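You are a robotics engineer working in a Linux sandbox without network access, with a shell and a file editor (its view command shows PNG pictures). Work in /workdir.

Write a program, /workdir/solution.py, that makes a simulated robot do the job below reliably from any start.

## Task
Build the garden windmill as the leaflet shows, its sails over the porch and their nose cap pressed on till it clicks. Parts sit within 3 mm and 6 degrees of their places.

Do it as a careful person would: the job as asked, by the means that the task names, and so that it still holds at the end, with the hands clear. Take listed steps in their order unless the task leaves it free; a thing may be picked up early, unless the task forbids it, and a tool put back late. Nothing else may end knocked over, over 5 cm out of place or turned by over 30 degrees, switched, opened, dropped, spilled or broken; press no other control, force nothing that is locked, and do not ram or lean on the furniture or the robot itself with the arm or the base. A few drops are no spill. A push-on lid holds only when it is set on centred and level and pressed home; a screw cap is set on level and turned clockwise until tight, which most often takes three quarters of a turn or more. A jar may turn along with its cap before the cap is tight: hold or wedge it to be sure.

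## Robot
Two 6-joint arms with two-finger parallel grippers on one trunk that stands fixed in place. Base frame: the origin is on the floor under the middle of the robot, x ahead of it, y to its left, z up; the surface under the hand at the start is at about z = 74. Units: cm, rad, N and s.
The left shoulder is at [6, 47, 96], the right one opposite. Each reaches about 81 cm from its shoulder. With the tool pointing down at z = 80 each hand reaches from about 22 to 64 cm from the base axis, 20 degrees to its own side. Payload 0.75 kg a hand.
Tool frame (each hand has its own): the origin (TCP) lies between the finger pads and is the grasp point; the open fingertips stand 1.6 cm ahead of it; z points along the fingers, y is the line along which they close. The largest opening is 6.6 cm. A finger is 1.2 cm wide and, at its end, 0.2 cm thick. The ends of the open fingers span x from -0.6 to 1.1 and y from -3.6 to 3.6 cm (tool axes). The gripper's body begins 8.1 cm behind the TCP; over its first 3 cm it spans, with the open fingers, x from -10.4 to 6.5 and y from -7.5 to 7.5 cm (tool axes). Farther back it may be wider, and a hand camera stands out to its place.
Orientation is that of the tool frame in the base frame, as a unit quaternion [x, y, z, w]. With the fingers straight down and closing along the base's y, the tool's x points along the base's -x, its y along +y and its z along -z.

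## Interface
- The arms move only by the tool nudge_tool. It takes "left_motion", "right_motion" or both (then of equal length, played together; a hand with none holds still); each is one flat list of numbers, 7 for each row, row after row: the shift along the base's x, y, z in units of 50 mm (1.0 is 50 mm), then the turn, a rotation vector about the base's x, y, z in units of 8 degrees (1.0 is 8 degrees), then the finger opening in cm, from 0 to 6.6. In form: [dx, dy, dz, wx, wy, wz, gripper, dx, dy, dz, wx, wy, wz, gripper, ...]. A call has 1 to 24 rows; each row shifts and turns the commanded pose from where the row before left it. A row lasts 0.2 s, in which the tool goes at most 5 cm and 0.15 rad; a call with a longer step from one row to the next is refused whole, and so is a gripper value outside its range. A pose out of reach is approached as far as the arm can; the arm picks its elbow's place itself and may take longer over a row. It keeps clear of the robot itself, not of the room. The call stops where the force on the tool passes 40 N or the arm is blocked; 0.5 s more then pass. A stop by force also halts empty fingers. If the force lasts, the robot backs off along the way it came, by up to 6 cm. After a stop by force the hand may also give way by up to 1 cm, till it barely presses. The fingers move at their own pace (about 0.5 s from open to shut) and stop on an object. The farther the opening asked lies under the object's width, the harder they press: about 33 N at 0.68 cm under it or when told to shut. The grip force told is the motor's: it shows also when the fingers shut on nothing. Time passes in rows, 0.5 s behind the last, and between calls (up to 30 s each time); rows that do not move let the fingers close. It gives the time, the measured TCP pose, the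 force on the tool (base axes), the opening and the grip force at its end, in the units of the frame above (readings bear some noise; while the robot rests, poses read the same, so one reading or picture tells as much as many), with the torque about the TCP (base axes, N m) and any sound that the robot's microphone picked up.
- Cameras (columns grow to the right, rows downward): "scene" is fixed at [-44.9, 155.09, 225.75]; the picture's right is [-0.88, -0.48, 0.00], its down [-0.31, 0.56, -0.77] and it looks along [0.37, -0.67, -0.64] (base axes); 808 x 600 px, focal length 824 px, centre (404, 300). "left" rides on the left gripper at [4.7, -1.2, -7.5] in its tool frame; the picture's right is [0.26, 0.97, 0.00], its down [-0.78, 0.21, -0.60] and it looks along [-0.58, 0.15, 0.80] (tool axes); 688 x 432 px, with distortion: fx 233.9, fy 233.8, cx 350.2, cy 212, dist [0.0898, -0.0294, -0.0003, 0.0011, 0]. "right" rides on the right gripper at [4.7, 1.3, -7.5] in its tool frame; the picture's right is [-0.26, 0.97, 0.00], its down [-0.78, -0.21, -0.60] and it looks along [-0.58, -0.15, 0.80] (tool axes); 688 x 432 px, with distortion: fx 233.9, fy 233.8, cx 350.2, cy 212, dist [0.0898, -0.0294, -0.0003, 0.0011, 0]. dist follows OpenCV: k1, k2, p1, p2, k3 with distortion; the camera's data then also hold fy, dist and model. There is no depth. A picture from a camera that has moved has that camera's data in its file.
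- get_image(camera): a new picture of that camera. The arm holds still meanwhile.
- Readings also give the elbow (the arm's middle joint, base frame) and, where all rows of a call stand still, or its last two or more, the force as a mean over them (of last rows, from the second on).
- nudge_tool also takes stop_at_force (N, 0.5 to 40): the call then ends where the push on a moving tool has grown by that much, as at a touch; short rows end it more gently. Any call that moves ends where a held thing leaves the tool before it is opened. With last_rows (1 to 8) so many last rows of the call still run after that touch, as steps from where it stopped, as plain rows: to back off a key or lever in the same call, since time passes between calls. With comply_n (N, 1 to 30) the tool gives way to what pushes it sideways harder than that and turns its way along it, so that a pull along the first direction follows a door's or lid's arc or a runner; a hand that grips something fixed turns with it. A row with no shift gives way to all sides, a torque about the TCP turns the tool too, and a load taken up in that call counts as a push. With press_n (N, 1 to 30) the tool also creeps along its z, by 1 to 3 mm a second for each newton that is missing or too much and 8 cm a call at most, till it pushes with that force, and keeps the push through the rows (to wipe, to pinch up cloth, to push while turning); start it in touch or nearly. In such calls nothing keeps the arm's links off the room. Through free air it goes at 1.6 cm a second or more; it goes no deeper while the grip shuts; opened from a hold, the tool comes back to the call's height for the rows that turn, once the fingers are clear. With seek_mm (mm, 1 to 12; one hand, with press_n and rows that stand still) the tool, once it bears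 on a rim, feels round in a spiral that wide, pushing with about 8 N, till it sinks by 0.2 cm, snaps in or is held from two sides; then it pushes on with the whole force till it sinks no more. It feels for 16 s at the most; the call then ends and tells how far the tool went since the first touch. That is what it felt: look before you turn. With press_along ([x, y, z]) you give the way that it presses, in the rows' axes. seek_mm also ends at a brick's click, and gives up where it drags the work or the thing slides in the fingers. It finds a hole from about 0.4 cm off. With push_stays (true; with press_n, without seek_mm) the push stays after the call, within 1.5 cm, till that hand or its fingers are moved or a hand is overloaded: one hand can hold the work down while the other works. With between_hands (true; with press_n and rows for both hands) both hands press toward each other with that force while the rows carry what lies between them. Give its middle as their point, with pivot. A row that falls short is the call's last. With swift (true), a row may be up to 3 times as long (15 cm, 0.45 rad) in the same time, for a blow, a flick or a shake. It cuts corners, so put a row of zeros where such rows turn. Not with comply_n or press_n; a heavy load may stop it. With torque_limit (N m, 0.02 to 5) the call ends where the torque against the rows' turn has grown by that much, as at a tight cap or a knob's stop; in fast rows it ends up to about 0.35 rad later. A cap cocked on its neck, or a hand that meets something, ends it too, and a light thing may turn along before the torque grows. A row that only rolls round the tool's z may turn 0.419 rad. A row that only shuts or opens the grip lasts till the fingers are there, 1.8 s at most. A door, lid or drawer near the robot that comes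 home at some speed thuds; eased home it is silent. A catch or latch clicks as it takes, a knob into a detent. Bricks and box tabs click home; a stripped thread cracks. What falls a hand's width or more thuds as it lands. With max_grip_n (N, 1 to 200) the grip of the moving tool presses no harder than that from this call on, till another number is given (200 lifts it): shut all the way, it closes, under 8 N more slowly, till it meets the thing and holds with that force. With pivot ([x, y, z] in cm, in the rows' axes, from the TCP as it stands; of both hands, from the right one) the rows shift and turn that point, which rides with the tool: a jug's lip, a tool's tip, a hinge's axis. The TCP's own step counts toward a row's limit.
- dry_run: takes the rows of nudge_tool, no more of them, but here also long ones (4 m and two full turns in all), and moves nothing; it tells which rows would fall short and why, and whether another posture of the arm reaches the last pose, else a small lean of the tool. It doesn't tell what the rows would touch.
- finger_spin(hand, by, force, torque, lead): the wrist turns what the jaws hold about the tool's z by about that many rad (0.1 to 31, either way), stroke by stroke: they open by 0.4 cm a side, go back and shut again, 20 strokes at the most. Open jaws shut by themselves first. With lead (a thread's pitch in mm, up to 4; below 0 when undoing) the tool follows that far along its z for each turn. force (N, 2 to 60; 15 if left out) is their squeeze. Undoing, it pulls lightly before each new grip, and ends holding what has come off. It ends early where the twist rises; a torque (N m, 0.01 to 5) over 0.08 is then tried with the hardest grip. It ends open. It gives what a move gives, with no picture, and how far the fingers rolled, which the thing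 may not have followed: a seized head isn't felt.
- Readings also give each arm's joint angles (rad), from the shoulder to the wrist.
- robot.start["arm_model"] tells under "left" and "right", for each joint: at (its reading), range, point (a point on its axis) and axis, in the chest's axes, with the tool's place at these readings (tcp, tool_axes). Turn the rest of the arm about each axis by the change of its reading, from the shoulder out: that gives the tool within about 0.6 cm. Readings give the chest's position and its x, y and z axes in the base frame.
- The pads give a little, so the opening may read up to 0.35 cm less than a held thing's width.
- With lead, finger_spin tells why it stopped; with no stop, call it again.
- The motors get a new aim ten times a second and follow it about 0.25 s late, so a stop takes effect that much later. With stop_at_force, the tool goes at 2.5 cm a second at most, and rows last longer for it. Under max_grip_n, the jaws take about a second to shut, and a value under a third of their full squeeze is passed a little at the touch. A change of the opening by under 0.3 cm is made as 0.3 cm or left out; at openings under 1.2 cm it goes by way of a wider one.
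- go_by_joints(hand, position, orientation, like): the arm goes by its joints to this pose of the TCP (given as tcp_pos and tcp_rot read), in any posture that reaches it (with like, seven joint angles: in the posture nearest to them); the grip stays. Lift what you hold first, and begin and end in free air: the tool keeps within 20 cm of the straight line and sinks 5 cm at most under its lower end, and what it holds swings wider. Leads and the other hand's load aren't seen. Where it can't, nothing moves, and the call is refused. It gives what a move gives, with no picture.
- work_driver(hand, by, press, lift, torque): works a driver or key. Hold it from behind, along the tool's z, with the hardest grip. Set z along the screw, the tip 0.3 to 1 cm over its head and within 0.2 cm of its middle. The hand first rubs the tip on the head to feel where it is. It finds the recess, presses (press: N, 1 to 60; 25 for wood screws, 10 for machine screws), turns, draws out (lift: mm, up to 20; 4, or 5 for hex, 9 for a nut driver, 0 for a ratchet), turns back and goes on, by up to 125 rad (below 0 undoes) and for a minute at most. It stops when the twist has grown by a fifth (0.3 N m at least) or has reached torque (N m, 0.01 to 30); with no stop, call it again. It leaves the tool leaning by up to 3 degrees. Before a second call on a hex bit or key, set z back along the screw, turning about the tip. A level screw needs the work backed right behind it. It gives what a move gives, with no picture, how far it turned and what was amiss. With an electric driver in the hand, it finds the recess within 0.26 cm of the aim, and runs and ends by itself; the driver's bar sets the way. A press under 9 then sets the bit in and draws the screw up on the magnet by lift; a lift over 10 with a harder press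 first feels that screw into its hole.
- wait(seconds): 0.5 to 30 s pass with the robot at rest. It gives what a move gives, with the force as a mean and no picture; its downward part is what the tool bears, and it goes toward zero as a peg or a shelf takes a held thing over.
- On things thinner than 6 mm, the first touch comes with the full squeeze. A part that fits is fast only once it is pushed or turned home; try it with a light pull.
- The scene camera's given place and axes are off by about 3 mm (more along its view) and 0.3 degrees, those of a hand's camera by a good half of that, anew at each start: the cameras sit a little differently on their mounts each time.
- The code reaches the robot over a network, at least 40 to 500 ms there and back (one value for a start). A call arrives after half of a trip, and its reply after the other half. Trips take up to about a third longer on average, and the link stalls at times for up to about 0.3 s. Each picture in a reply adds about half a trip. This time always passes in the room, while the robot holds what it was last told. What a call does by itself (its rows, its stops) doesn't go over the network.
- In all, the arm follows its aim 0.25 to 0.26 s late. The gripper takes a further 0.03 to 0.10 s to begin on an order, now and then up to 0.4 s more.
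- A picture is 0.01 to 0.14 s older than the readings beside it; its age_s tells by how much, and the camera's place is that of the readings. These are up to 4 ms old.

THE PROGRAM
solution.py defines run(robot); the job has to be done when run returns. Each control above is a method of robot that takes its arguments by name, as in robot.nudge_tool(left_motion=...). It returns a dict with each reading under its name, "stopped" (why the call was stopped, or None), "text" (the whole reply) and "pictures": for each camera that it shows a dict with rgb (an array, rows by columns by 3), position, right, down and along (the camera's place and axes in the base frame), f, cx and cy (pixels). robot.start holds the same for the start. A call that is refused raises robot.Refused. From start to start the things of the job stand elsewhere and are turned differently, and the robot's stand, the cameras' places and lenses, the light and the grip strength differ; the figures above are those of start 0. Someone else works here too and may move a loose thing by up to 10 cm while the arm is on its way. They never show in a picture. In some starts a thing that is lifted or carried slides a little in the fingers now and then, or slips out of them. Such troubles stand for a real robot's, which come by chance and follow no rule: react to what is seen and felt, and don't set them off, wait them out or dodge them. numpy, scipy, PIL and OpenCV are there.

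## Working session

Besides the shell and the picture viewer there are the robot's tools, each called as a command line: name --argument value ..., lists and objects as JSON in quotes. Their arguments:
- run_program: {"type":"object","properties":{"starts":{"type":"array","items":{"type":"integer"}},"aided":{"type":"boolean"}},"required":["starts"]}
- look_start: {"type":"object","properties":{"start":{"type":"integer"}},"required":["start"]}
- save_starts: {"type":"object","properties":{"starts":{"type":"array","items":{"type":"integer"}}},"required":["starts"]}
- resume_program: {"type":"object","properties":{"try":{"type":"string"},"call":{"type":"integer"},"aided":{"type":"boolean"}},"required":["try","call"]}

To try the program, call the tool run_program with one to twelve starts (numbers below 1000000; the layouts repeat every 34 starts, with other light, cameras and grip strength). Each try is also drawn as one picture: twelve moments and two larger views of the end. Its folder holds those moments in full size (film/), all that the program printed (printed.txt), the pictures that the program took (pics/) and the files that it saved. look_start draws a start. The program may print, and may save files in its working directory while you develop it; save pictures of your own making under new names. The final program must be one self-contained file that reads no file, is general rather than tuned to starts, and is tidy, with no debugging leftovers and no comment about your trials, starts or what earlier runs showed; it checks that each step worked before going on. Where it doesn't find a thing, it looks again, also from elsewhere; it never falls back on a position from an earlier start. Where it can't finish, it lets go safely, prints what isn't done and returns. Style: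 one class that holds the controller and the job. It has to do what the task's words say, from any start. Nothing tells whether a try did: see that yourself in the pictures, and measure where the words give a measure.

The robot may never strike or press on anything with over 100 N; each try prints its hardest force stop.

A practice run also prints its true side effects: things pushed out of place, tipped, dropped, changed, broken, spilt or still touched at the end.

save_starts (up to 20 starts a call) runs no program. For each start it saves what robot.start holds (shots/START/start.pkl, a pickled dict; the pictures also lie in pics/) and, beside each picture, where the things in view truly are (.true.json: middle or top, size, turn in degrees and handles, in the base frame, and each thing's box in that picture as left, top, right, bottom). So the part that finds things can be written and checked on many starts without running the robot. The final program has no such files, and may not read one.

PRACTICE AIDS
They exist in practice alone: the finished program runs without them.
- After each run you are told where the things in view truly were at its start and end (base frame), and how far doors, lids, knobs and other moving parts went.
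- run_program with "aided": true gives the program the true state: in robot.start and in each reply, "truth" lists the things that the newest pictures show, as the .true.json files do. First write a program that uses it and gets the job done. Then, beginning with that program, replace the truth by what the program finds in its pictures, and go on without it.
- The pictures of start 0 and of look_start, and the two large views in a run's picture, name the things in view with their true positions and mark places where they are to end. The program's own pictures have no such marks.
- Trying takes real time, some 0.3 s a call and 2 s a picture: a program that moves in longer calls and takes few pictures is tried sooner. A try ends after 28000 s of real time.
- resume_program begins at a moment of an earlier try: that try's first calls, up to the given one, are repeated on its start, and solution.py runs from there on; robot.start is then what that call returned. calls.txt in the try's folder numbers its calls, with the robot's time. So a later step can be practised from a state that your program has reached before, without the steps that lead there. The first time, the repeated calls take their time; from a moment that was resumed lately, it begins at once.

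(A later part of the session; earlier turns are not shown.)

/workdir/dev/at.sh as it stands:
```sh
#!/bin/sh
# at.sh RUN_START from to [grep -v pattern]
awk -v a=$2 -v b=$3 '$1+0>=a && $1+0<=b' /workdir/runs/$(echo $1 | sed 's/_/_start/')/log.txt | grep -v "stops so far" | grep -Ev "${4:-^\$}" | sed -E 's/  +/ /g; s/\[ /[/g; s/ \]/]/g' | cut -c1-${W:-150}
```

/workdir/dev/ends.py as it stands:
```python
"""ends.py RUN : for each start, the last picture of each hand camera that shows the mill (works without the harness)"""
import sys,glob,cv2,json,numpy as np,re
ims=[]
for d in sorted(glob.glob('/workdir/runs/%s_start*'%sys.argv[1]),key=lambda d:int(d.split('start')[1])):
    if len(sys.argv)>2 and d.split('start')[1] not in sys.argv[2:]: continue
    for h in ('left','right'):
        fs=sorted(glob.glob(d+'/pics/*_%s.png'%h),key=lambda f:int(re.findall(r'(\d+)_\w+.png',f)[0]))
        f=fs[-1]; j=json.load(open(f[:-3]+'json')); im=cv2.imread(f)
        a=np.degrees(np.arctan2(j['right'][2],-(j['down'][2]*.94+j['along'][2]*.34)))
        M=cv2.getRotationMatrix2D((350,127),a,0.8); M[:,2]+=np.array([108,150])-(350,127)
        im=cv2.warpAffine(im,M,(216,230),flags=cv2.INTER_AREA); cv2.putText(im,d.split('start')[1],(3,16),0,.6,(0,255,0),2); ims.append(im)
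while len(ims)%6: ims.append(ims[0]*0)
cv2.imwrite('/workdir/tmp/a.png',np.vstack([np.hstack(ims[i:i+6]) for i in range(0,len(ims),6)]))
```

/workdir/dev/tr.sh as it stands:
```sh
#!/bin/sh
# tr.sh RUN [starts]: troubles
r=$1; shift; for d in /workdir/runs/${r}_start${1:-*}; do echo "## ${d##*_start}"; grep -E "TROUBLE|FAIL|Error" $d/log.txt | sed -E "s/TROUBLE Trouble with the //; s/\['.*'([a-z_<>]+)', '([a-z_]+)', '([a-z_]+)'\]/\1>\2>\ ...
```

run_program --starts '[249,250,251,252,253,254,255,256,257,258,259,260]'

```text
start 249: the program ran to its end; ended at 1388 s after 1146 calls; force stops 0; side effects: none; picture: runs/060_start249/film.png
truly, at the start (base frame, cm): windmill foot middle [50.7, -17.3, 77.6], turned -102.0 degrees; porch middle [29.5, -16.1, 75.9], turned 151.0 degrees; stage deck middle [64.1, 12.4, 75.6], turned -97.0 degrees; white railing middle [34.1, 10.1, 76.6], turned -105.0 degrees; white railing middle [32.3, 3.3, 76.6], turned -105.0 degrees; white railing middle [37.3, 9.2, 76.6], turned -105.0 degrees; white railing middle [35.5, 2.4, 76.6], turned -105.0 degrees; white railing middle [40.6, 8.3, 76.6], turned -105.0 degrees; white railing middle [38.8, 1.6, 76.6], turned -105.0 degrees; white railing middle [43.9, 7.4, 76.6], turned -105.0 degrees; white railing middle [42.1, 0.7, 76.6], turned -105.0 degrees; large thatched storey middle [63.8, 33.6, 76.9], turned 125.0 degrees; medium thatched storey middle [49.9, 19.6, 76.8], turned -105.0 degrees; small thatched storey middle [46.8, 32.0, 76.7], turned -165.0 degrees; green cap floor middle [28.9, -39.3, 75.3], turned -101.0 degrees; windshaft middle [30.6, -53.5, 80.0], turned -77.0 degrees
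truly, at the end (base frame, cm): windmill foot middle [36.1, -13.2, 77.6], turned -100.0 degrees; porch middle [30.5, -12.2, 77.3], turned -100.0 degrees; stage deck middle [36.2, -13.2, 81.4], turned 171.0 degrees; white railing middle [28.6, -12.0, 82.2], turned -99.0 degrees; white railing middle [29.9, -17.7, 82.2], turned 126.0 degrees; white railing middle [34.9, -20.8, 82.2], turned 172.0 degrees; white railing middle [40.7, -19.4, 82.2], turned -144.0 degrees; white railing middle [42.4, -8.7, 82.2], turned -54.0 degrees; white railing middle [37.4, -5.6, 82.2], turned -9.0 degrees; white railing middle [31.6, -7.1, 82.2], turned 36.0 degrees; large thatched storey middle [36.2, -13.2, 84.5], turned 81.0 degrees; medium thatched storey middle [36.2, -13.3, 88.8], turned -99.0 degrees; small thatched storey middle [36.2, -13.3, 92.9], turned 170.0 degrees; green cap floor middle [36.2, -13.3, 95.5], turned -100.0 degrees; cap roof middle [36.2, -13.3, 98.0], turned -100.0 degrees; cream sail pair middle [31.1, -12.3, 96.8], turned 80.0 degrees
The windmill is built and its nose cap has clicked.

start 250: the program ran to its end; ended at 1785 s after 1362 calls; force stops 0; side effects: none; picture: runs/060_start250/film.png
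truly, at the start (base frame, cm): windmill foot middle [56.5, -0.1, 77.6], turned 109.0 degrees; porch middle [45.6, -4.5, 75.9], turned 62.0 degrees; stage deck middle [48.3, 23.7, 75.6], turned -71.0 degrees; white railing middle [24.6, 22.4, 76.6], turned -81.0 degrees; white railing middle [25.7, 15.5, 76.6], turned -81.0 degrees; white railing middle [28.0, 22.9, 76.6], turned -81.0 degrees; white railing middle [29.0, 16.0, 76.6], turned -81.0 degrees; white railing middle [31.3, 23.4, 76.6], turned -81.0 degrees; white railing middle [32.4, 16.5, 76.6], turned -81.0 degrees; white railing middle [34.7, 24.0, 76.6], turned -81.0 degrees; white railing middle [35.8, 17.0, 76.6], turned -81.0 degrees; large thatched storey middle [57.9, 45.8, 76.9], turned 68.0 degrees; medium thatched storey middle [32.4, 37.8, 76.8], turned 46.0 degrees; small thatched storey middle [28.8, 1.5, 76.7], turned -12.0 degrees; green cap floor middle [38.2, -14.3, 75.3], turned 157.0 degrees; windshaft middle [42.7, -36.0, 80.0], turned -79.0 degrees
truly, at the end (base frame, cm): windmill foot middle [35.9, -3.5, 77.6], turned 21.0 degrees; stage deck middle [35.9, -3.5, 81.4], turned -158.0 degrees; white railing middle [38.8, -10.7, 82.2], turned 22.0 degrees; white railing middle [43.0, -6.6, 82.2], turned -113.0 degrees; white railing middle [43.0, -0.6, 82.2], turned 112.0 degrees; white railing middle [38.9, 3.6, 82.2], turned 156.0 degrees; white railing middle [33.0, 3.7, 82.2], turned -158.0 degrees; white railing middle [28.8, -0.4, 82.2], turned 67.0 degrees; white railing middle [28.8, -6.4, 82.2], turned 112.0 degrees; white railing middle [32.9, -10.5, 82.2], turned 157.0 degrees; large thatched storey middle [36.0, -3.5, 84.5], turned -68.0 degrees; medium thatched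 storey middle [36.0, -3.6, 88.8], turned 112.0 degrees; small thatched storey middle [36.0, -3.6, 92.9], turned 22.0 degrees; green cap floor middle [35.9, -3.5, 95.5], turned 22.0 degrees; windshaft middle [36.8, -5.9, 96.8], turned 22.0 degrees; cap roof middle [35.9, -3.5, 98.0], turned 22.0 degrees
The windmill is built and its nose cap has clicked.

start 251: the program ran to its end; ended at 1350 s after 1050 calls; force stops 0; side effects: none; picture: runs/060_start251/film.png
truly, at the start (base frame, cm): windmill foot middle [50.5, -4.9, 77.6], turned 153.0 degrees; porch middle [29.6, -26.4, 75.9], turned 71.0 degrees; stage deck middle [55.1, 16.8, 75.6], turned -1.0 degrees; white railing middle [29.8, 21.7, 76.6], turned -74.0 degrees; white railing middle [31.8, 15.0, 76.6], turned -74.0 degrees; white railing middle [33.1, 22.6, 76.6], turned -74.0 degrees; white railing middle [35.1, 15.9, 76.6], turned -74.0 degrees; white railing middle [36.4, 23.6, 76.6], turned -74.0 degrees; white railing middle [38.3, 16.9, 76.6], turned -74.0 degrees; white railing middle [39.6, 24.5, 76.6], turned -74.0 degrees; white railing middle [41.6, 17.8, 76.6], turned -74.0 degrees; large thatched storey middle [72.5, 36.4, 76.9], turned -167.0 degrees; medium thatched storey middle [56.6, 36.0, 76.8], turned -86.0 degrees; small thatched storey middle [38.6, 40.1, 76.7], turned 67.0 degrees; green cap floor middle [32.9, -8.5, 75.3], turned -166.0 degrees; windshaft middle [29.4, -39.3, 80.0], turned -97.0 degrees
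truly, at the end (base frame, cm): windmill foot middle [33.3, 2.3, 77.6], turned 1.0 degrees; stage deck middle [33.3, 2.3, 81.4], turned 1.0 degrees; white railing middle [28.0, -3.3, 82.2], turned 136.0 degrees; white railing middle [25.6, 2.2, 82.2], turned -89.0 degrees; white railing middle [27.8, 7.7, 82.2], turned -134.0 degrees; white railing middle [33.1, 10.0, 82.2], turned -179.0 degrees; white railing middle [38.9, -3.0, 82.2], turned 46.0 degrees; large thatched storey middle [33.4, 2.3, 84.5], turned -179.0 degrees; medium thatched storey middle [33.4, 2.3, 88.8], turned -179.0 degrees; small thatched storey middle [33.4, 2.3, 92.9], turned -89.0 degrees; green cap floor middle [33.4, 2.4, 95.5], turned 1.0 degrees; cap roof middle [33.4, 2.3, 98.0], turned 1.0 degrees; cream sail pair middle [33.6, -2.9, 96.8], turned -179.0 degrees; red sail pair middle [33.6, -4.1, 96.8], turned -101.0 degrees; red finial middle [33.4, 2.2, 100.9], turned -166.0 degrees; socket block middle [27.0, -39.0, 75.6], turned -96.0 degrees
The windmill is built and its nose cap has clicked.

start 252: the program ran to its end; ended at 1524 s after 1118 calls; force stops 0; side effects: none; picture: runs/060_start252/film.png
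truly, at the start (base frame, cm): windmill foot middle [52.0, -3.1, 77.6], turned -99.0 degrees; porch middle [51.0, 25.3, 75.9], turned -30.0 degrees; stage deck middle [64.7, 13.1, 75.6], turned -101.0 degrees; white railing middle [38.5, 20.9, 76.6], turned -106.0 degrees; white railing middle [36.6, 14.2, 76.6], turned -106.0 degrees; white railing middle [41.8, 20.0, 76.6], turned -106.0 degrees; white railing middle [39.8, 13.3, 76.6], turned -106.0 degrees; white railing middle [45.1, 19.0, 76.6], turned -106.0 degrees; white railing middle [43.1, 12.3, 76.6], turned -106.0 degrees; white railing middle [48.3, 18.0, 76.6], turned -106.0 degrees; white railing middle [46.4, 11.3, 76.6], turned -106.0 degrees; large thatched storey middle [74.9, 30.9, 76.9], turned -105.0 degrees; medium thatched storey middle [59.1, 32.9, 76.8], turned -72.0 degrees; small thatched storey middle [49.5, 42.2, 76.7], turned -96.0 degrees; green cap floor middle [34.7, -4.1, 75.3], turned -73.0 degrees; windshaft middle [34.8, -29.7, 80.0], turned -115.0 degrees
truly, at the end (base frame, cm): windmill foot middle [36.0, -3.9, 77.6], turned -1.0 degrees; stage deck middle [36.0, -3.9, 81.4], turned -91.0 degrees; white railing middle [41.3, -9.4, 82.2], turned -136.0 degrees; white railing middle [43.7, -4.0, 82.2], turned -91.0 degrees; white railing middle [41.6, 1.4, 82.2], turned -46.0 degrees; white railing middle [36.1, 3.9, 82.2], turned -1.0 degrees; white railing middle [30.6, 1.7, 82.2], turned -136.0 degrees; white railing middle [28.3, -3.7, 82.2], turned -91.0 degrees; white railing middle [30.4, -9.2, 82.2], turned -46.0 degrees; large thatched storey middle [36.0, -3.8, 84.5], turned -91.0 degrees; medium thatched storey middle [36.0, -3.8, 88.8], turned -91.0 degrees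; small thatched storey middle [36.0, -3.9, 92.9], turned -91.0 degrees; green cap floor middle [36.0, -3.8, 95.5], turned -2.0 degrees; cap roof middle [36.0, -3.9, 98.0], turned -2.0 degrees; cream sail pair middle [35.9, -9.1, 96.8], turned 179.0 degrees; red sail pair middle [35.9, -10.3, 96.8], turned 69.0 degrees
The windmill is built and its nose cap has clicked.

start 253: the program ran to its end; ended at 1486 s after 1137 calls; force stops 0; side effects: none; picture: runs/060_start253/film.png
truly, at the start (base frame, cm): windmill foot middle [55.6, -3.9, 77.6], turned 12.0 degrees; porch middle [41.1, -10.2, 75.9], turned -160.0 degrees; stage deck middle [55.9, 19.5, 75.6], turned 173.0 degrees; white railing middle [34.0, 26.7, 76.6], turned -133.0 degrees; white railing middle [29.2, 21.6, 76.6], turned -133.0 degrees; white railing middle [36.5, 24.4, 76.6], turned -133.0 degrees; white railing middle [31.7, 19.3, 76.6], turned -133.0 degrees; white railing middle [39.0, 22.1, 76.6], turned -133.0 degrees; white railing middle [34.2, 17.0, 76.6], turned -133.0 degrees; white railing middle [41.5, 19.7, 76.6], turned -133.0 degrees; white railing middle [36.7, 14.6, 76.6], turned -133.0 degrees; large thatched storey middle [61.7, 38.3, 76.9], turned -172.0 degrees; medium thatched storey middle [47.3, 51.1, 76.8], turned 42.0 degrees; small thatched storey middle [31.8, 46.6, 76.7], turned 27.0 degrees; green cap floor middle [30.7, 0.9, 75.3], turned 24.0 degrees; windshaft middle [30.8, -38.6, 80.0], turned -87.0 degrees
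truly, at the end (base frame, cm): windmill foot middle [39.5, 1.9, 77.6], turned 1.0 degrees; stage deck middle [39.5, 1.9, 81.4], turned 90.0 degrees; white railing middle [34.1, -3.5, 82.2], turned -45.0 degrees; white railing middle [31.8, 2.0, 82.2], turned 91.0 degrees; white railing middle [34.1, 7.4, 82.2], turned 45.0 degrees; white railing middle [39.6, 9.6, 82.2], turned -180.0 degrees; white railing middle [45.0, 7.3, 82.2], turned -45.0 degrees; white railing middle [47.2, 1.8, 82.2], turned 90.0 degrees; white railing middle [44.9, -3.6, 82.2], turned -135.0 degrees; white railing middle [39.6, -5.8, 82.2], turned 0.0 degrees; large thatched storey middle [39.6, 1.9, 84.5], turned 90.0 degrees; medium thatched storey middle [39.6, 1.9, 88.8], turned 180.0 degrees; small thatched storey middle [39.6, 1.9, 92.9], turned 90.0 degrees; green cap floor middle [39.6, 2.0, 95.5], turned 0.0 degrees; cap roof middle [39.5, 1.9, 98.0], turned 0.0 degrees; cream sail pair middle [39.6, -3.3, 96.8], turned -180.0 degrees
The windmill is built and its nose cap has clicked.

start 254: the program ran to its end; ended at 1726 s after 1286 calls; force stops 0; side effects: none; picture: runs/060_start254/film.png
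truly, at the start (base frame, cm): windmill foot middle [49.8, -6.5, 77.6], turned 172.0 degrees; porch middle [31.7, 3.0, 75.9], turned -150.0 degrees; stage deck middle [63.1, 11.9, 75.6], turned -109.0 degrees; white railing middle [35.5, 17.4, 76.6], turned -104.0 degrees; white railing middle [33.8, 10.6, 76.6], turned -104.0 degrees; white railing middle [38.8, 16.6, 76.6], turned -104.0 degrees; white railing middle [37.1, 9.8, 76.6], turned -104.0 degrees; white railing middle [42.1, 15.8, 76.6], turned -104.0 degrees; white railing middle [40.4, 9.0, 76.6], turned -104.0 degrees; white railing middle [45.4, 15.0, 76.6], turned -104.0 degrees; white railing middle [43.7, 8.2, 76.6], turned -104.0 degrees; large thatched storey middle [74.3, 35.0, 76.9], turned -66.0 degrees; medium thatched storey middle [50.6, 35.9, 76.8], turned 3.0 degrees; small thatched storey middle [39.0, 30.4, 76.7], turned -100.0 degrees; green cap floor middle [34.1, -14.6, 75.3], turned -110.0 degrees; windshaft middle [31.9, -44.0, 80.0], turned -99.0 degrees
truly, at the end (base frame, cm): windmill foot middle [36.2, -7.1, 77.6], turned 2.0 degrees; stage deck middle [36.2, -7.1, 81.4], turned -180.0 degrees; white railing middle [41.7, -12.5, 82.2], turned -134.0 degrees; white railing middle [43.9, -7.1, 82.2], turned -90.0 degrees; white railing middle [41.6, -1.7, 82.2], turned -44.0 degrees; white railing middle [36.2, 0.6, 82.2], turned 0.0 degrees; white railing middle [30.7, -1.7, 82.2], turned -134.0 degrees; white railing middle [28.5, -7.2, 82.2], turned -90.0 degrees; white railing middle [30.8, -12.6, 82.2], turned -45.0 degrees; large thatched storey middle [36.2, -7.1, 84.5], turned -180.0 degrees; medium thatched storey middle [36.2, -7.1, 88.8], turned 0.0 degrees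; small thatched storey middle [36.2, -7.2, 92.9], turned 91.0 degrees; green cap floor middle [36.2, -7.1, 95.5], turned 1.0 degrees; cap roof middle [36.2, -7.1, 98.0], turned 1.0 degrees; cream sail pair middle [36.4, -12.4, 96.8], turned -179.0 degrees; red sail pair middle [36.5, -13.6, 96.8], turned 106.0 degrees
The windmill is built and its nose cap has clicked.

start 255: the program ran to its end; ended at 1345 s after 1115 calls; force stops 0; side effects: none; picture: runs/060_start255/film.png
truly, at the start (base frame, cm): windmill foot middle [58.9, -8.4, 77.6], turned 58.0 degrees; porch middle [32.5, -22.8, 75.9], turned -154.0 degrees; stage deck middle [60.3, 15.4, 75.6], turned -93.0 degrees; white railing middle [32.8, 19.5, 76.6], turned -93.0 degrees; white railing middle [32.5, 12.5, 76.6], turned -93.0 degrees; white railing middle [36.2, 19.3, 76.6], turned -93.0 degrees; white railing middle [35.9, 12.3, 76.6], turned -93.0 degrees; white railing middle [39.6, 19.1, 76.6], turned -93.0 degrees; white railing middle [39.3, 12.2, 76.6], turned -93.0 degrees; white railing middle [43.0, 19.0, 76.6], turned -93.0 degrees; white railing middle [42.7, 12.0, 76.6], turned -93.0 degrees; large thatched storey middle [52.5, 42.4, 76.9], turned -91.0 degrees; medium thatched storey middle [47.4, 31.6, 76.8], turned -89.0 degrees; small thatched storey middle [33.6, 33.6, 76.7], turned -33.0 degrees; green cap floor middle [36.1, -10.9, 75.3], turned -2.0 degrees; windshaft middle [37.4, -47.6, 80.0], turned -106.0 degrees
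truly, at the end (base frame, cm): windmill foot middle [36.6, -1.0, 77.6], turned 0.0 degrees; stage deck middle [36.6, -1.0, 81.4], turned -180.0 degrees; white railing middle [31.2, -6.5, 82.2], turned 135.0 degrees; white railing middle [28.9, -1.0, 82.2], turned -90.0 degrees; white railing middle [31.1, 4.5, 82.2], turned 45.0 degrees; white railing middle [36.5, 6.8, 82.2], turned -180.0 degrees; white railing middle [42.0, 4.5, 82.2], turned 135.0 degrees; white railing middle [44.2, -0.9, 82.2], turned -90.0 degrees; large thatched storey middle [36.6, -0.9, 84.5], turned -90.0 degrees; medium thatched storey middle [36.5, -0.9, 88.8], turned 90.0 degrees; small thatched storey middle [36.6, -1.0, 92.9], turned 90.0 degrees; green cap floor middle [36.6, -0.9, 95.5], turned 0.0 degrees; cap roof middle [36.6, -0.9, 98.0], turned 0.0 degrees; cream sail pair middle [36.7, -6.1, 96.8], turned 180.0 degrees; red sail pair middle [36.6, -7.3, 96.8], turned 82.0 degrees; red finial middle [36.6, -1.0, 100.9], turned 6.0 degrees
The windmill is built and its nose cap has clicked.

start 256: the program ran to its end; ended at 1776 s after 1142 calls; force stops 0; side effects: none; picture: runs/060_start256/film.png
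truly, at the start (base frame, cm): windmill foot middle [50.2, -5.1, 77.6], turned -75.0 degrees; porch middle [36.6, -15.6, 75.9], turned -87.0 degrees; stage deck middle [55.2, 14.8, 75.6], turned -80.0 degrees; white railing middle [27.4, 15.4, 76.6], turned -93.0 degrees; white railing middle [27.0, 8.4, 76.6], turned -93.0 degrees; white railing middle [30.8, 15.2, 76.6], turned -93.0 degrees; white railing middle [30.4, 8.2, 76.6], turned -93.0 degrees; white railing middle [34.2, 15.0, 76.6], turned -93.0 degrees; white railing middle [33.8, 8.0, 76.6], turned -93.0 degrees; white railing middle [37.6, 14.8, 76.6], turned -93.0 degrees; white railing middle [37.2, 7.8, 76.6], turned -93.0 degrees; large thatched storey middle [59.6, 35.3, 76.9], turned 153.0 degrees; medium thatched storey middle [36.6, 31.6, 76.8], turned 106.0 degrees; small thatched storey middle [26.8, 28.0, 76.7], turned 95.0 degrees; green cap floor middle [36.4, -27.1, 75.3], turned 167.0 degrees; windshaft middle [52.9, -49.4, 80.0], turned -96.0 degrees
truly, at the end (base frame, cm): windmill foot middle [36.4, -9.0, 77.6], turned -115.0 degrees; porch middle [31.2, -6.5, 77.3], turned -115.0 degrees; stage deck middle [36.4, -9.0, 81.4], turned -114.0 degrees; white railing middle [33.6, -1.8, 82.2], turned -159.0 degrees; white railing middle [39.6, -1.9, 82.2], turned 156.0 degrees; white railing middle [43.6, -6.2, 82.2], turned -69.0 degrees; white railing middle [43.4, -12.1, 82.2], turned -114.0 degrees; white railing middle [39.1, -16.2, 82.2], turned -159.0 degrees; white railing middle [33.2, -16.0, 82.2], turned -24.0 degrees; white railing middle [29.2, -11.6, 82.2], turned -69.0 degrees; white railing middle [29.3, -5.8, 82.2], turned -114.0 degrees; large thatched storey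 middle [36.4, -8.9, 84.5], turned 66.0 degrees; medium thatched storey middle [36.4, -8.9, 88.8], turned -24.0 degrees; small thatched storey middle [36.4, -8.9, 92.9], turned -114.0 degrees; green cap floor middle [36.5, -8.9, 95.5], turned -115.0 degrees; cap roof middle [36.4, -8.9, 98.0], turned -115.0 degrees
The windmill is built and its nose cap has clicked.

start 257: the program ran to its end; ended at 1524 s after 1054 calls; force stops 0; side effects: none; picture: runs/060_start257/film.png
truly, at the start (base frame, cm): windmill foot middle [43.0, 8.5, 77.6], turned 62.0 degrees; porch middle [37.6, 26.7, 75.9], turned 110.0 degrees; stage deck middle [49.5, 31.0, 75.6], turned -76.0 degrees; white railing middle [22.1, 29.8, 76.6], turned -78.0 degrees; white railing middle [23.6, 23.0, 76.6], turned -78.0 degrees; white railing middle [25.5, 30.5, 76.6], turned -78.0 degrees; white railing middle [26.9, 23.7, 76.6], turned -78.0 degrees; white railing middle [28.8, 31.2, 76.6], turned -78.0 degrees; white railing middle [30.2, 24.4, 76.6], turned -78.0 degrees; white railing middle [32.1, 31.9, 76.6], turned -78.0 degrees; white railing middle [33.6, 25.1, 76.6], turned -78.0 degrees; large thatched storey middle [52.5, 48.6, 76.9], turned 57.0 degrees; medium thatched storey middle [35.3, 50.7, 76.8], turned 164.0 degrees; small thatched storey middle [22.7, 48.8, 76.7], turned -30.0 degrees; green cap floor middle [57.0, -33.5, 75.3], turned 88.0 degrees; windshaft middle [40.2, -26.9, 80.0], turned -100.0 degrees
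truly, at the end (base frame, cm): windmill foot middle [33.5, 5.8, 77.6], turned 25.0 degrees; stage deck middle [33.5, 5.8, 81.4], turned 26.0 degrees; white railing middle [40.8, 3.3, 82.2], turned 71.0 degrees; white railing middle [40.5, 9.1, 82.2], turned 116.0 degrees; white railing middle [26.5, 2.6, 82.2], turned 115.0 degrees; white railing middle [30.9, -1.4, 82.2], turned 161.0 degrees; large thatched storey middle [33.5, 5.8, 84.5], turned 25.0 degrees; medium thatched storey middle [33.5, 5.8, 88.8], turned -155.0 degrees; small thatched storey middle [33.5, 5.7, 92.9], turned -154.0 degrees; green cap floor middle [33.4, 5.8, 95.5], turned 26.0 degrees; cap roof middle [33.4, 5.7, 98.0], turned 26.0 degrees; cream sail pair middle [35.7, 1.0, 96.8], turned -153.0 degrees; red sail pair middle [36.3, -0.1, 96.8], turned 117.0 degrees; red finial middle [33.5, 5.6, 100.9], turned 134.0 degrees; socket block middle [37.7, -26.4, 75.6], turned -100.0 degrees; railing stand middle [28.3, 27.5, 74.8], turned -79.0 degrees
The windmill is built and its nose cap has clicked.

start 258: the program ran to its end; ended at 1408 s after 1173 calls; force stops 0; side effects: none; picture: runs/060_start258/film.png
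truly, at the start (base frame, cm): windmill foot middle [46.1, -1.0, 77.6], turned 22.0 degrees; porch middle [32.8, 6.1, 75.9], turned -133.0 degrees; stage deck middle [48.9, 20.2, 75.6], turned -100.0 degrees; white railing middle [21.7, 21.8, 76.6], turned -77.0 degrees; white railing middle [23.4, 15.0, 76.6], turned -77.0 degrees; white railing middle [25.0, 22.6, 76.6], turned -77.0 degrees; white railing middle [26.7, 15.8, 76.6], turned -77.0 degrees; white railing middle [28.3, 23.4, 76.6], turned -77.0 degrees; white railing middle [30.0, 16.5, 76.6], turned -77.0 degrees; white railing middle [31.6, 24.1, 76.6], turned -77.0 degrees; white railing middle [33.3, 17.3, 76.6], turned -77.0 degrees; large thatched storey middle [55.8, 38.8, 76.9], turned -27.0 degrees; medium thatched storey middle [39.6, 51.1, 76.8], turned 27.0 degrees; small thatched storey middle [40.6, 36.0, 76.7], turned 54.0 degrees; green cap floor middle [29.7, -12.5, 75.3], turned -65.0 degrees; windshaft middle [34.8, -36.9, 80.0], turned -73.0 degrees
truly, at the end (base frame, cm): windmill foot middle [46.1, -1.0, 77.6], turned 22.0 degrees; stage deck middle [46.1, -1.0, 81.4], turned -68.0 degrees; white railing middle [43.1, -8.1, 82.2], turned -23.0 degrees; white railing middle [39.0, -3.9, 82.2], turned 112.0 degrees; white railing middle [39.1, 2.0, 82.2], turned 67.0 degrees; white railing middle [43.2, 6.1, 82.2], turned -158.0 degrees; white railing middle [49.2, 6.1, 82.2], turned 157.0 degrees; white railing middle [53.3, 1.9, 82.2], turned 112.0 degrees; white railing middle [53.2, -4.0, 82.2], turned 67.0 degrees; white railing middle [49.0, -8.1, 82.2], turned 22.0 degrees; large thatched storey middle [46.1, -1.0, 84.5], turned -156.0 degrees; medium thatched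 storey middle [46.1, -1.0, 88.8], turned 25.0 degrees; small thatched storey middle [46.1, -1.0, 92.9], turned 114.0 degrees; green cap floor middle [46.1, -0.9, 95.5], turned 22.0 degrees; cap roof middle [46.1, -1.0, 98.0], turned 22.0 degrees; cream sail pair middle [48.1, -5.8, 96.8], turned 23.0 degrees
The windmill is built and its nose cap has clicked.

start 259: the program ran to its end; ended at 1551 s after 1121 calls; force stops 0; side effects: none; picture: runs/060_start259/film.png
truly, at the start (base frame, cm): windmill foot middle [55.3, -6.5, 77.6], turned -94.0 degrees; porch middle [44.6, 5.9, 75.9], turned 40.0 degrees; stage deck middle [59.7, 19.9, 75.6], turned -148.0 degrees; white railing middle [26.6, 13.4, 76.6], turned -92.0 degrees; white railing middle [26.3, 6.4, 76.6], turned -92.0 degrees; white railing middle [30.0, 13.3, 76.6], turned -92.0 degrees; white railing middle [29.7, 6.3, 76.6], turned -92.0 degrees; white railing middle [33.4, 13.1, 76.6], turned -92.0 degrees; white railing middle [33.1, 6.1, 76.6], turned -92.0 degrees; white railing middle [36.8, 13.0, 76.6], turned -92.0 degrees; white railing middle [36.5, 6.0, 76.6], turned -92.0 degrees; large thatched storey middle [55.8, 38.1, 76.9], turned -74.0 degrees; medium thatched storey middle [33.1, 26.3, 76.8], turned -83.0 degrees; small thatched storey middle [36.3, 43.0, 76.7], turned 66.0 degrees; green cap floor middle [30.5, -25.0, 75.3], turned 111.0 degrees; windshaft middle [38.2, -39.9, 80.0], turned -80.0 degrees
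truly, at the end (base frame, cm): windmill foot middle [40.3, -10.7, 77.6], turned 18.0 degrees; stage deck middle [40.3, -10.7, 81.4], turned -162.0 degrees; white railing middle [36.8, -17.5, 82.2], turned 153.0 degrees; white railing middle [32.9, -13.0, 82.2], turned 108.0 degrees; white railing middle [33.5, -7.1, 82.2], turned 63.0 degrees; white railing middle [37.9, -3.4, 82.2], turned -162.0 degrees; white railing middle [43.9, -3.8, 82.2], turned 153.0 degrees; white railing middle [47.6, -8.3, 82.2], turned -72.0 degrees; white railing middle [47.1, -14.2, 82.2], turned -117.0 degrees; white railing middle [42.7, -18.0, 82.2], turned 18.0 degrees; large thatched storey middle [40.3, -10.6, 84.5], turned -72.0 degrees; medium thatched storey middle [40.3, -10.7, 88.8], turned 18.0 degrees; small thatched storey middle [40.3, -10.7, 92.9], turned -73.0 degrees; green cap floor middle [40.3, -10.6, 95.5], turned 17.0 degrees; cap roof middle [40.3, -10.7, 98.0], turned 17.0 degrees; cream sail pair middle [41.9, -15.7, 96.8], turned -163.0 degrees
The windmill is built and its nose cap has clicked.

start 260: the program ran to its end; ended at 1561 s after 1123 calls; force stops 0; side effects: none; picture: runs/060_start260/film.png
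truly, at the start (base frame, cm): windmill foot middle [60.6, -8.5, 77.6], turned -81.0 degrees; porch middle [43.2, -16.2, 75.9], turned -154.0 degrees; stage deck middle [70.5, 13.2, 75.6], turned -104.0 degrees; white railing middle [39.1, 17.0, 76.6], turned -102.0 degrees; white railing middle [37.6, 10.2, 76.6], turned -102.0 degrees; white railing middle [42.4, 16.3, 76.6], turned -102.0 degrees; white railing middle [40.9, 9.4, 76.6], turned -102.0 degrees; white railing middle [45.7, 15.5, 76.6], turned -102.0 degrees; white railing middle [44.2, 8.7, 76.6], turned -102.0 degrees; white railing middle [49.0, 14.8, 76.6], turned -102.0 degrees; white railing middle [47.5, 8.0, 76.6], turned -102.0 degrees; large thatched storey middle [75.5, 28.5, 76.9], turned 154.0 degrees; medium thatched storey middle [61.0, 34.1, 76.8], turned -172.0 degrees; small thatched storey middle [45.8, 26.5, 76.7], turned 51.0 degrees; green cap floor middle [33.8, -17.2, 75.3], turned 168.0 degrees; windshaft middle [31.2, -46.4, 80.0], turned -107.0 degrees
truly, at the end (base frame, cm): windmill foot middle [38.8, -6.2, 77.6], turned -5.0 degrees; stage deck middle [38.8, -6.2, 81.4], turned 176.0 degrees; white railing middle [46.5, -6.7, 82.2], turned -95.0 degrees; white railing middle [44.7, -1.2, 82.2], turned -49.0 degrees; white railing middle [39.4, 1.5, 82.2], turned -5.0 degrees; white railing middle [33.8, -0.4, 82.2], turned -139.0 degrees; white railing middle [31.1, -5.6, 82.2], turned -94.0 degrees; white railing middle [33.0, -11.2, 82.2], turned -49.0 degrees; large thatched storey middle [38.8, -6.2, 84.5], turned 86.0 degrees; medium thatched storey middle [38.9, -6.2, 88.8], turned 175.0 degrees; small thatched storey middle [38.9, -6.2, 92.9], turned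 -95.0 degrees; green cap floor middle [38.9, -6.2, 95.5], turned -5.0 degrees; cap roof middle [38.9, -6.2, 98.0], turned -5.0 degrees; cream sail pair middle [38.5, -11.4, 96.8], turned 175.0 degrees; red sail pair middle [38.4, -12.6, 96.8], turned -87.0 degrees; red finial middle [38.9, -6.3, 100.9], turned 85.0 degrees
The windmill is built and its nose cap has clicked.
```

```bash
cd /workdir; dev/tr.sh 060 2>&1 | cut -c1-200; python dev/ends.py 060
```

```text
## 249
## 250
58 foot: the move was cut short (stopped in row 7 (left hand): the held thing left the tool; the commanded pose is now the measured one). drive>drive>check_move
277 deck: the move was cut short (stopped in row 8 (left hand): the held thing left the tool; the commanded pose is now the measured one). drive>drive>check_move
862 small: the move was cut short (stopped in row 7 (right hand): the held thing left the tool; the commanded pose is now the measured one). drive>drive>check_move
1225 nose: the left hand has met something. drive>drive>check_move
## 251
## 252
## 253
171 deck: the deck is not where it was. carry>take>reach_for
## 254
## 255
## 256
## 257
## 258
577 railing 5: the railing 5 does not sit right. carry>deliver>confirm
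## 259
30 foot: the roof is not where it was. carry>take>reach_for
## 260
```

View /workdir/tmp/a.png

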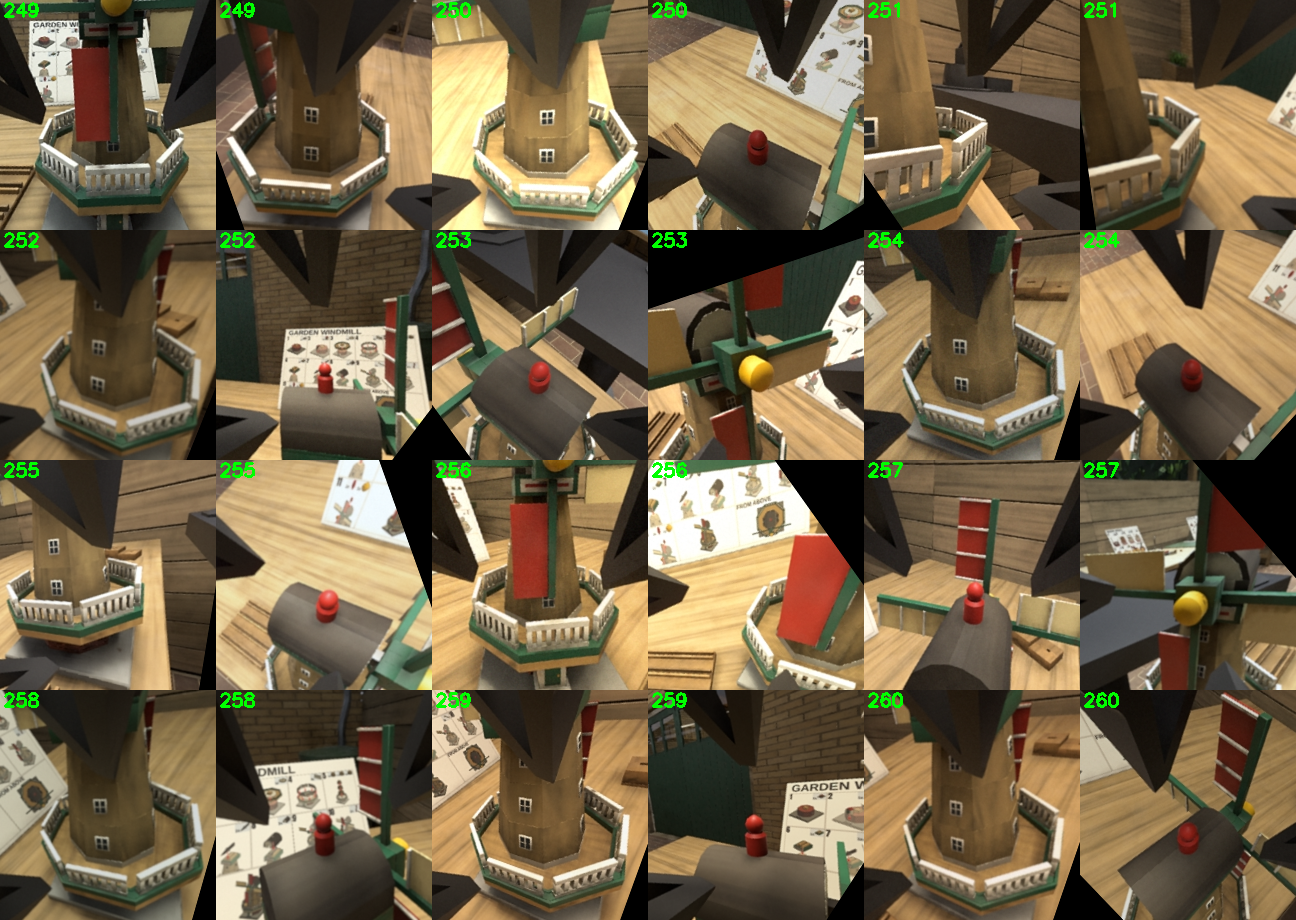

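```bash
cd /workdir && wc -l src/*.py solution.py
```

```text
   116 src/a_geom.py
   244 src/b_models.py
   160 src/c_arm.py
   451 src/d_vision.py
   533 src/e_belief.py
   119 src/f_motion.py
   299 src/g_plan.py
   611 src/h_job.py
  2620 solution.py
  5153 total
```

```bash
cd /workdir && dev/tr.sh 060 250; W=220 dev/at.sh 060_250 1205 1250 "head pan\|cand" | head -90
```

```text
## 250
58 foot: the move was cut short (stopped in row 7 (left hand): the held thing left the tool; the commanded pose is now the measured one). drive>drive>check_move
277 deck: the move was cut short (stopped in row 8 (left hand): the held thing left the tool; the commanded pose is now the measured one). drive>drive>check_move
862 small: the move was cut short (stopped in row 7 (right hand): the held thing left the tool; the commanded pose is now the measured one). drive>drive>check_move
1225 nose: the left hand has met something. drive>drive>check_move
1209 look right cre:64 sma:63 med:85 roo:48 flo:53 rai4:80 sha:33 red:52
1210 look left cre:47 foo:35 dec:32 red:46 roo:54 sha:58 flo:71 lar:57 med:42 sma:31 rai7:66 rai6:75 rai8:66 rai2:34 rai5:29 rac:58
1210 left red True [-0. 0.01 0.07 -0.01 0. -0.]
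1210 ===== nose cpu 258
1210 plan nose to shaft skew 0.00 right 0.42 2.00 -0.17
1215 look right blo:77 fin:71 nos:70
1219 look right blo:79 nos:68 fin:72
1219 at grip [-0.02 0.19 -0.11 -0.01 -0. -0.]
1222 look right blo:80 fin:74 nos:56
1222 held 1.93 [0.01 -0. 0.11 0. 0.01 0.]
1224 look right cre:64 red:69 dec:50 roo:47 flo:62 sma:35 med:38 lar:57 sha:16 rai7:48 rai6:50 rai3:44 rai8:63 rai2:56 nos:76
1225 TROUBLE Trouble with the nose: the left hand has met something. ['advance', '<genexpr>', 'carry', 'deliver', 'watch', 'travel', 'follow', 'drive', 'drive', 'check_move']
1229 look right cre:52 red:69 roo:40 flo:63 dec:55 sma:37 med:38 lar:37 rai7:51 rai6:44 rai8:62 nos:61
1229 held 1.93 [0. -0. 0.12 -0. 0.01 -0.]
1232 look right blo:81 fin:67 nos:55
1236 look right blo:81 fin:71 nos:52
1236 hover [0. 0. 0.35] [0.03 -0.04 0.32 -0. 0. -0.] [-0.03 0.01 0.01]
1237 lower [-0.03 -0.03 -0.01 -0. 0. 0.] [0. -0. 0.]
1238 look right blo:78 fin:64 nos:50
1243 look right blo:80 fin:75 nos:71
1243 left nose True [0.02 0. -0.07 0. -0. -0.]
1245 look right blo:79 nos:66
1247 look right blo:74 nos:75
1247 review nose 2
1247 ===== nose cpu 260
1247 plan nose to shaft skew 0.00 right 0.47 2.00 -0.17
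1249 look right blo:79 fin:69 nos:72
```

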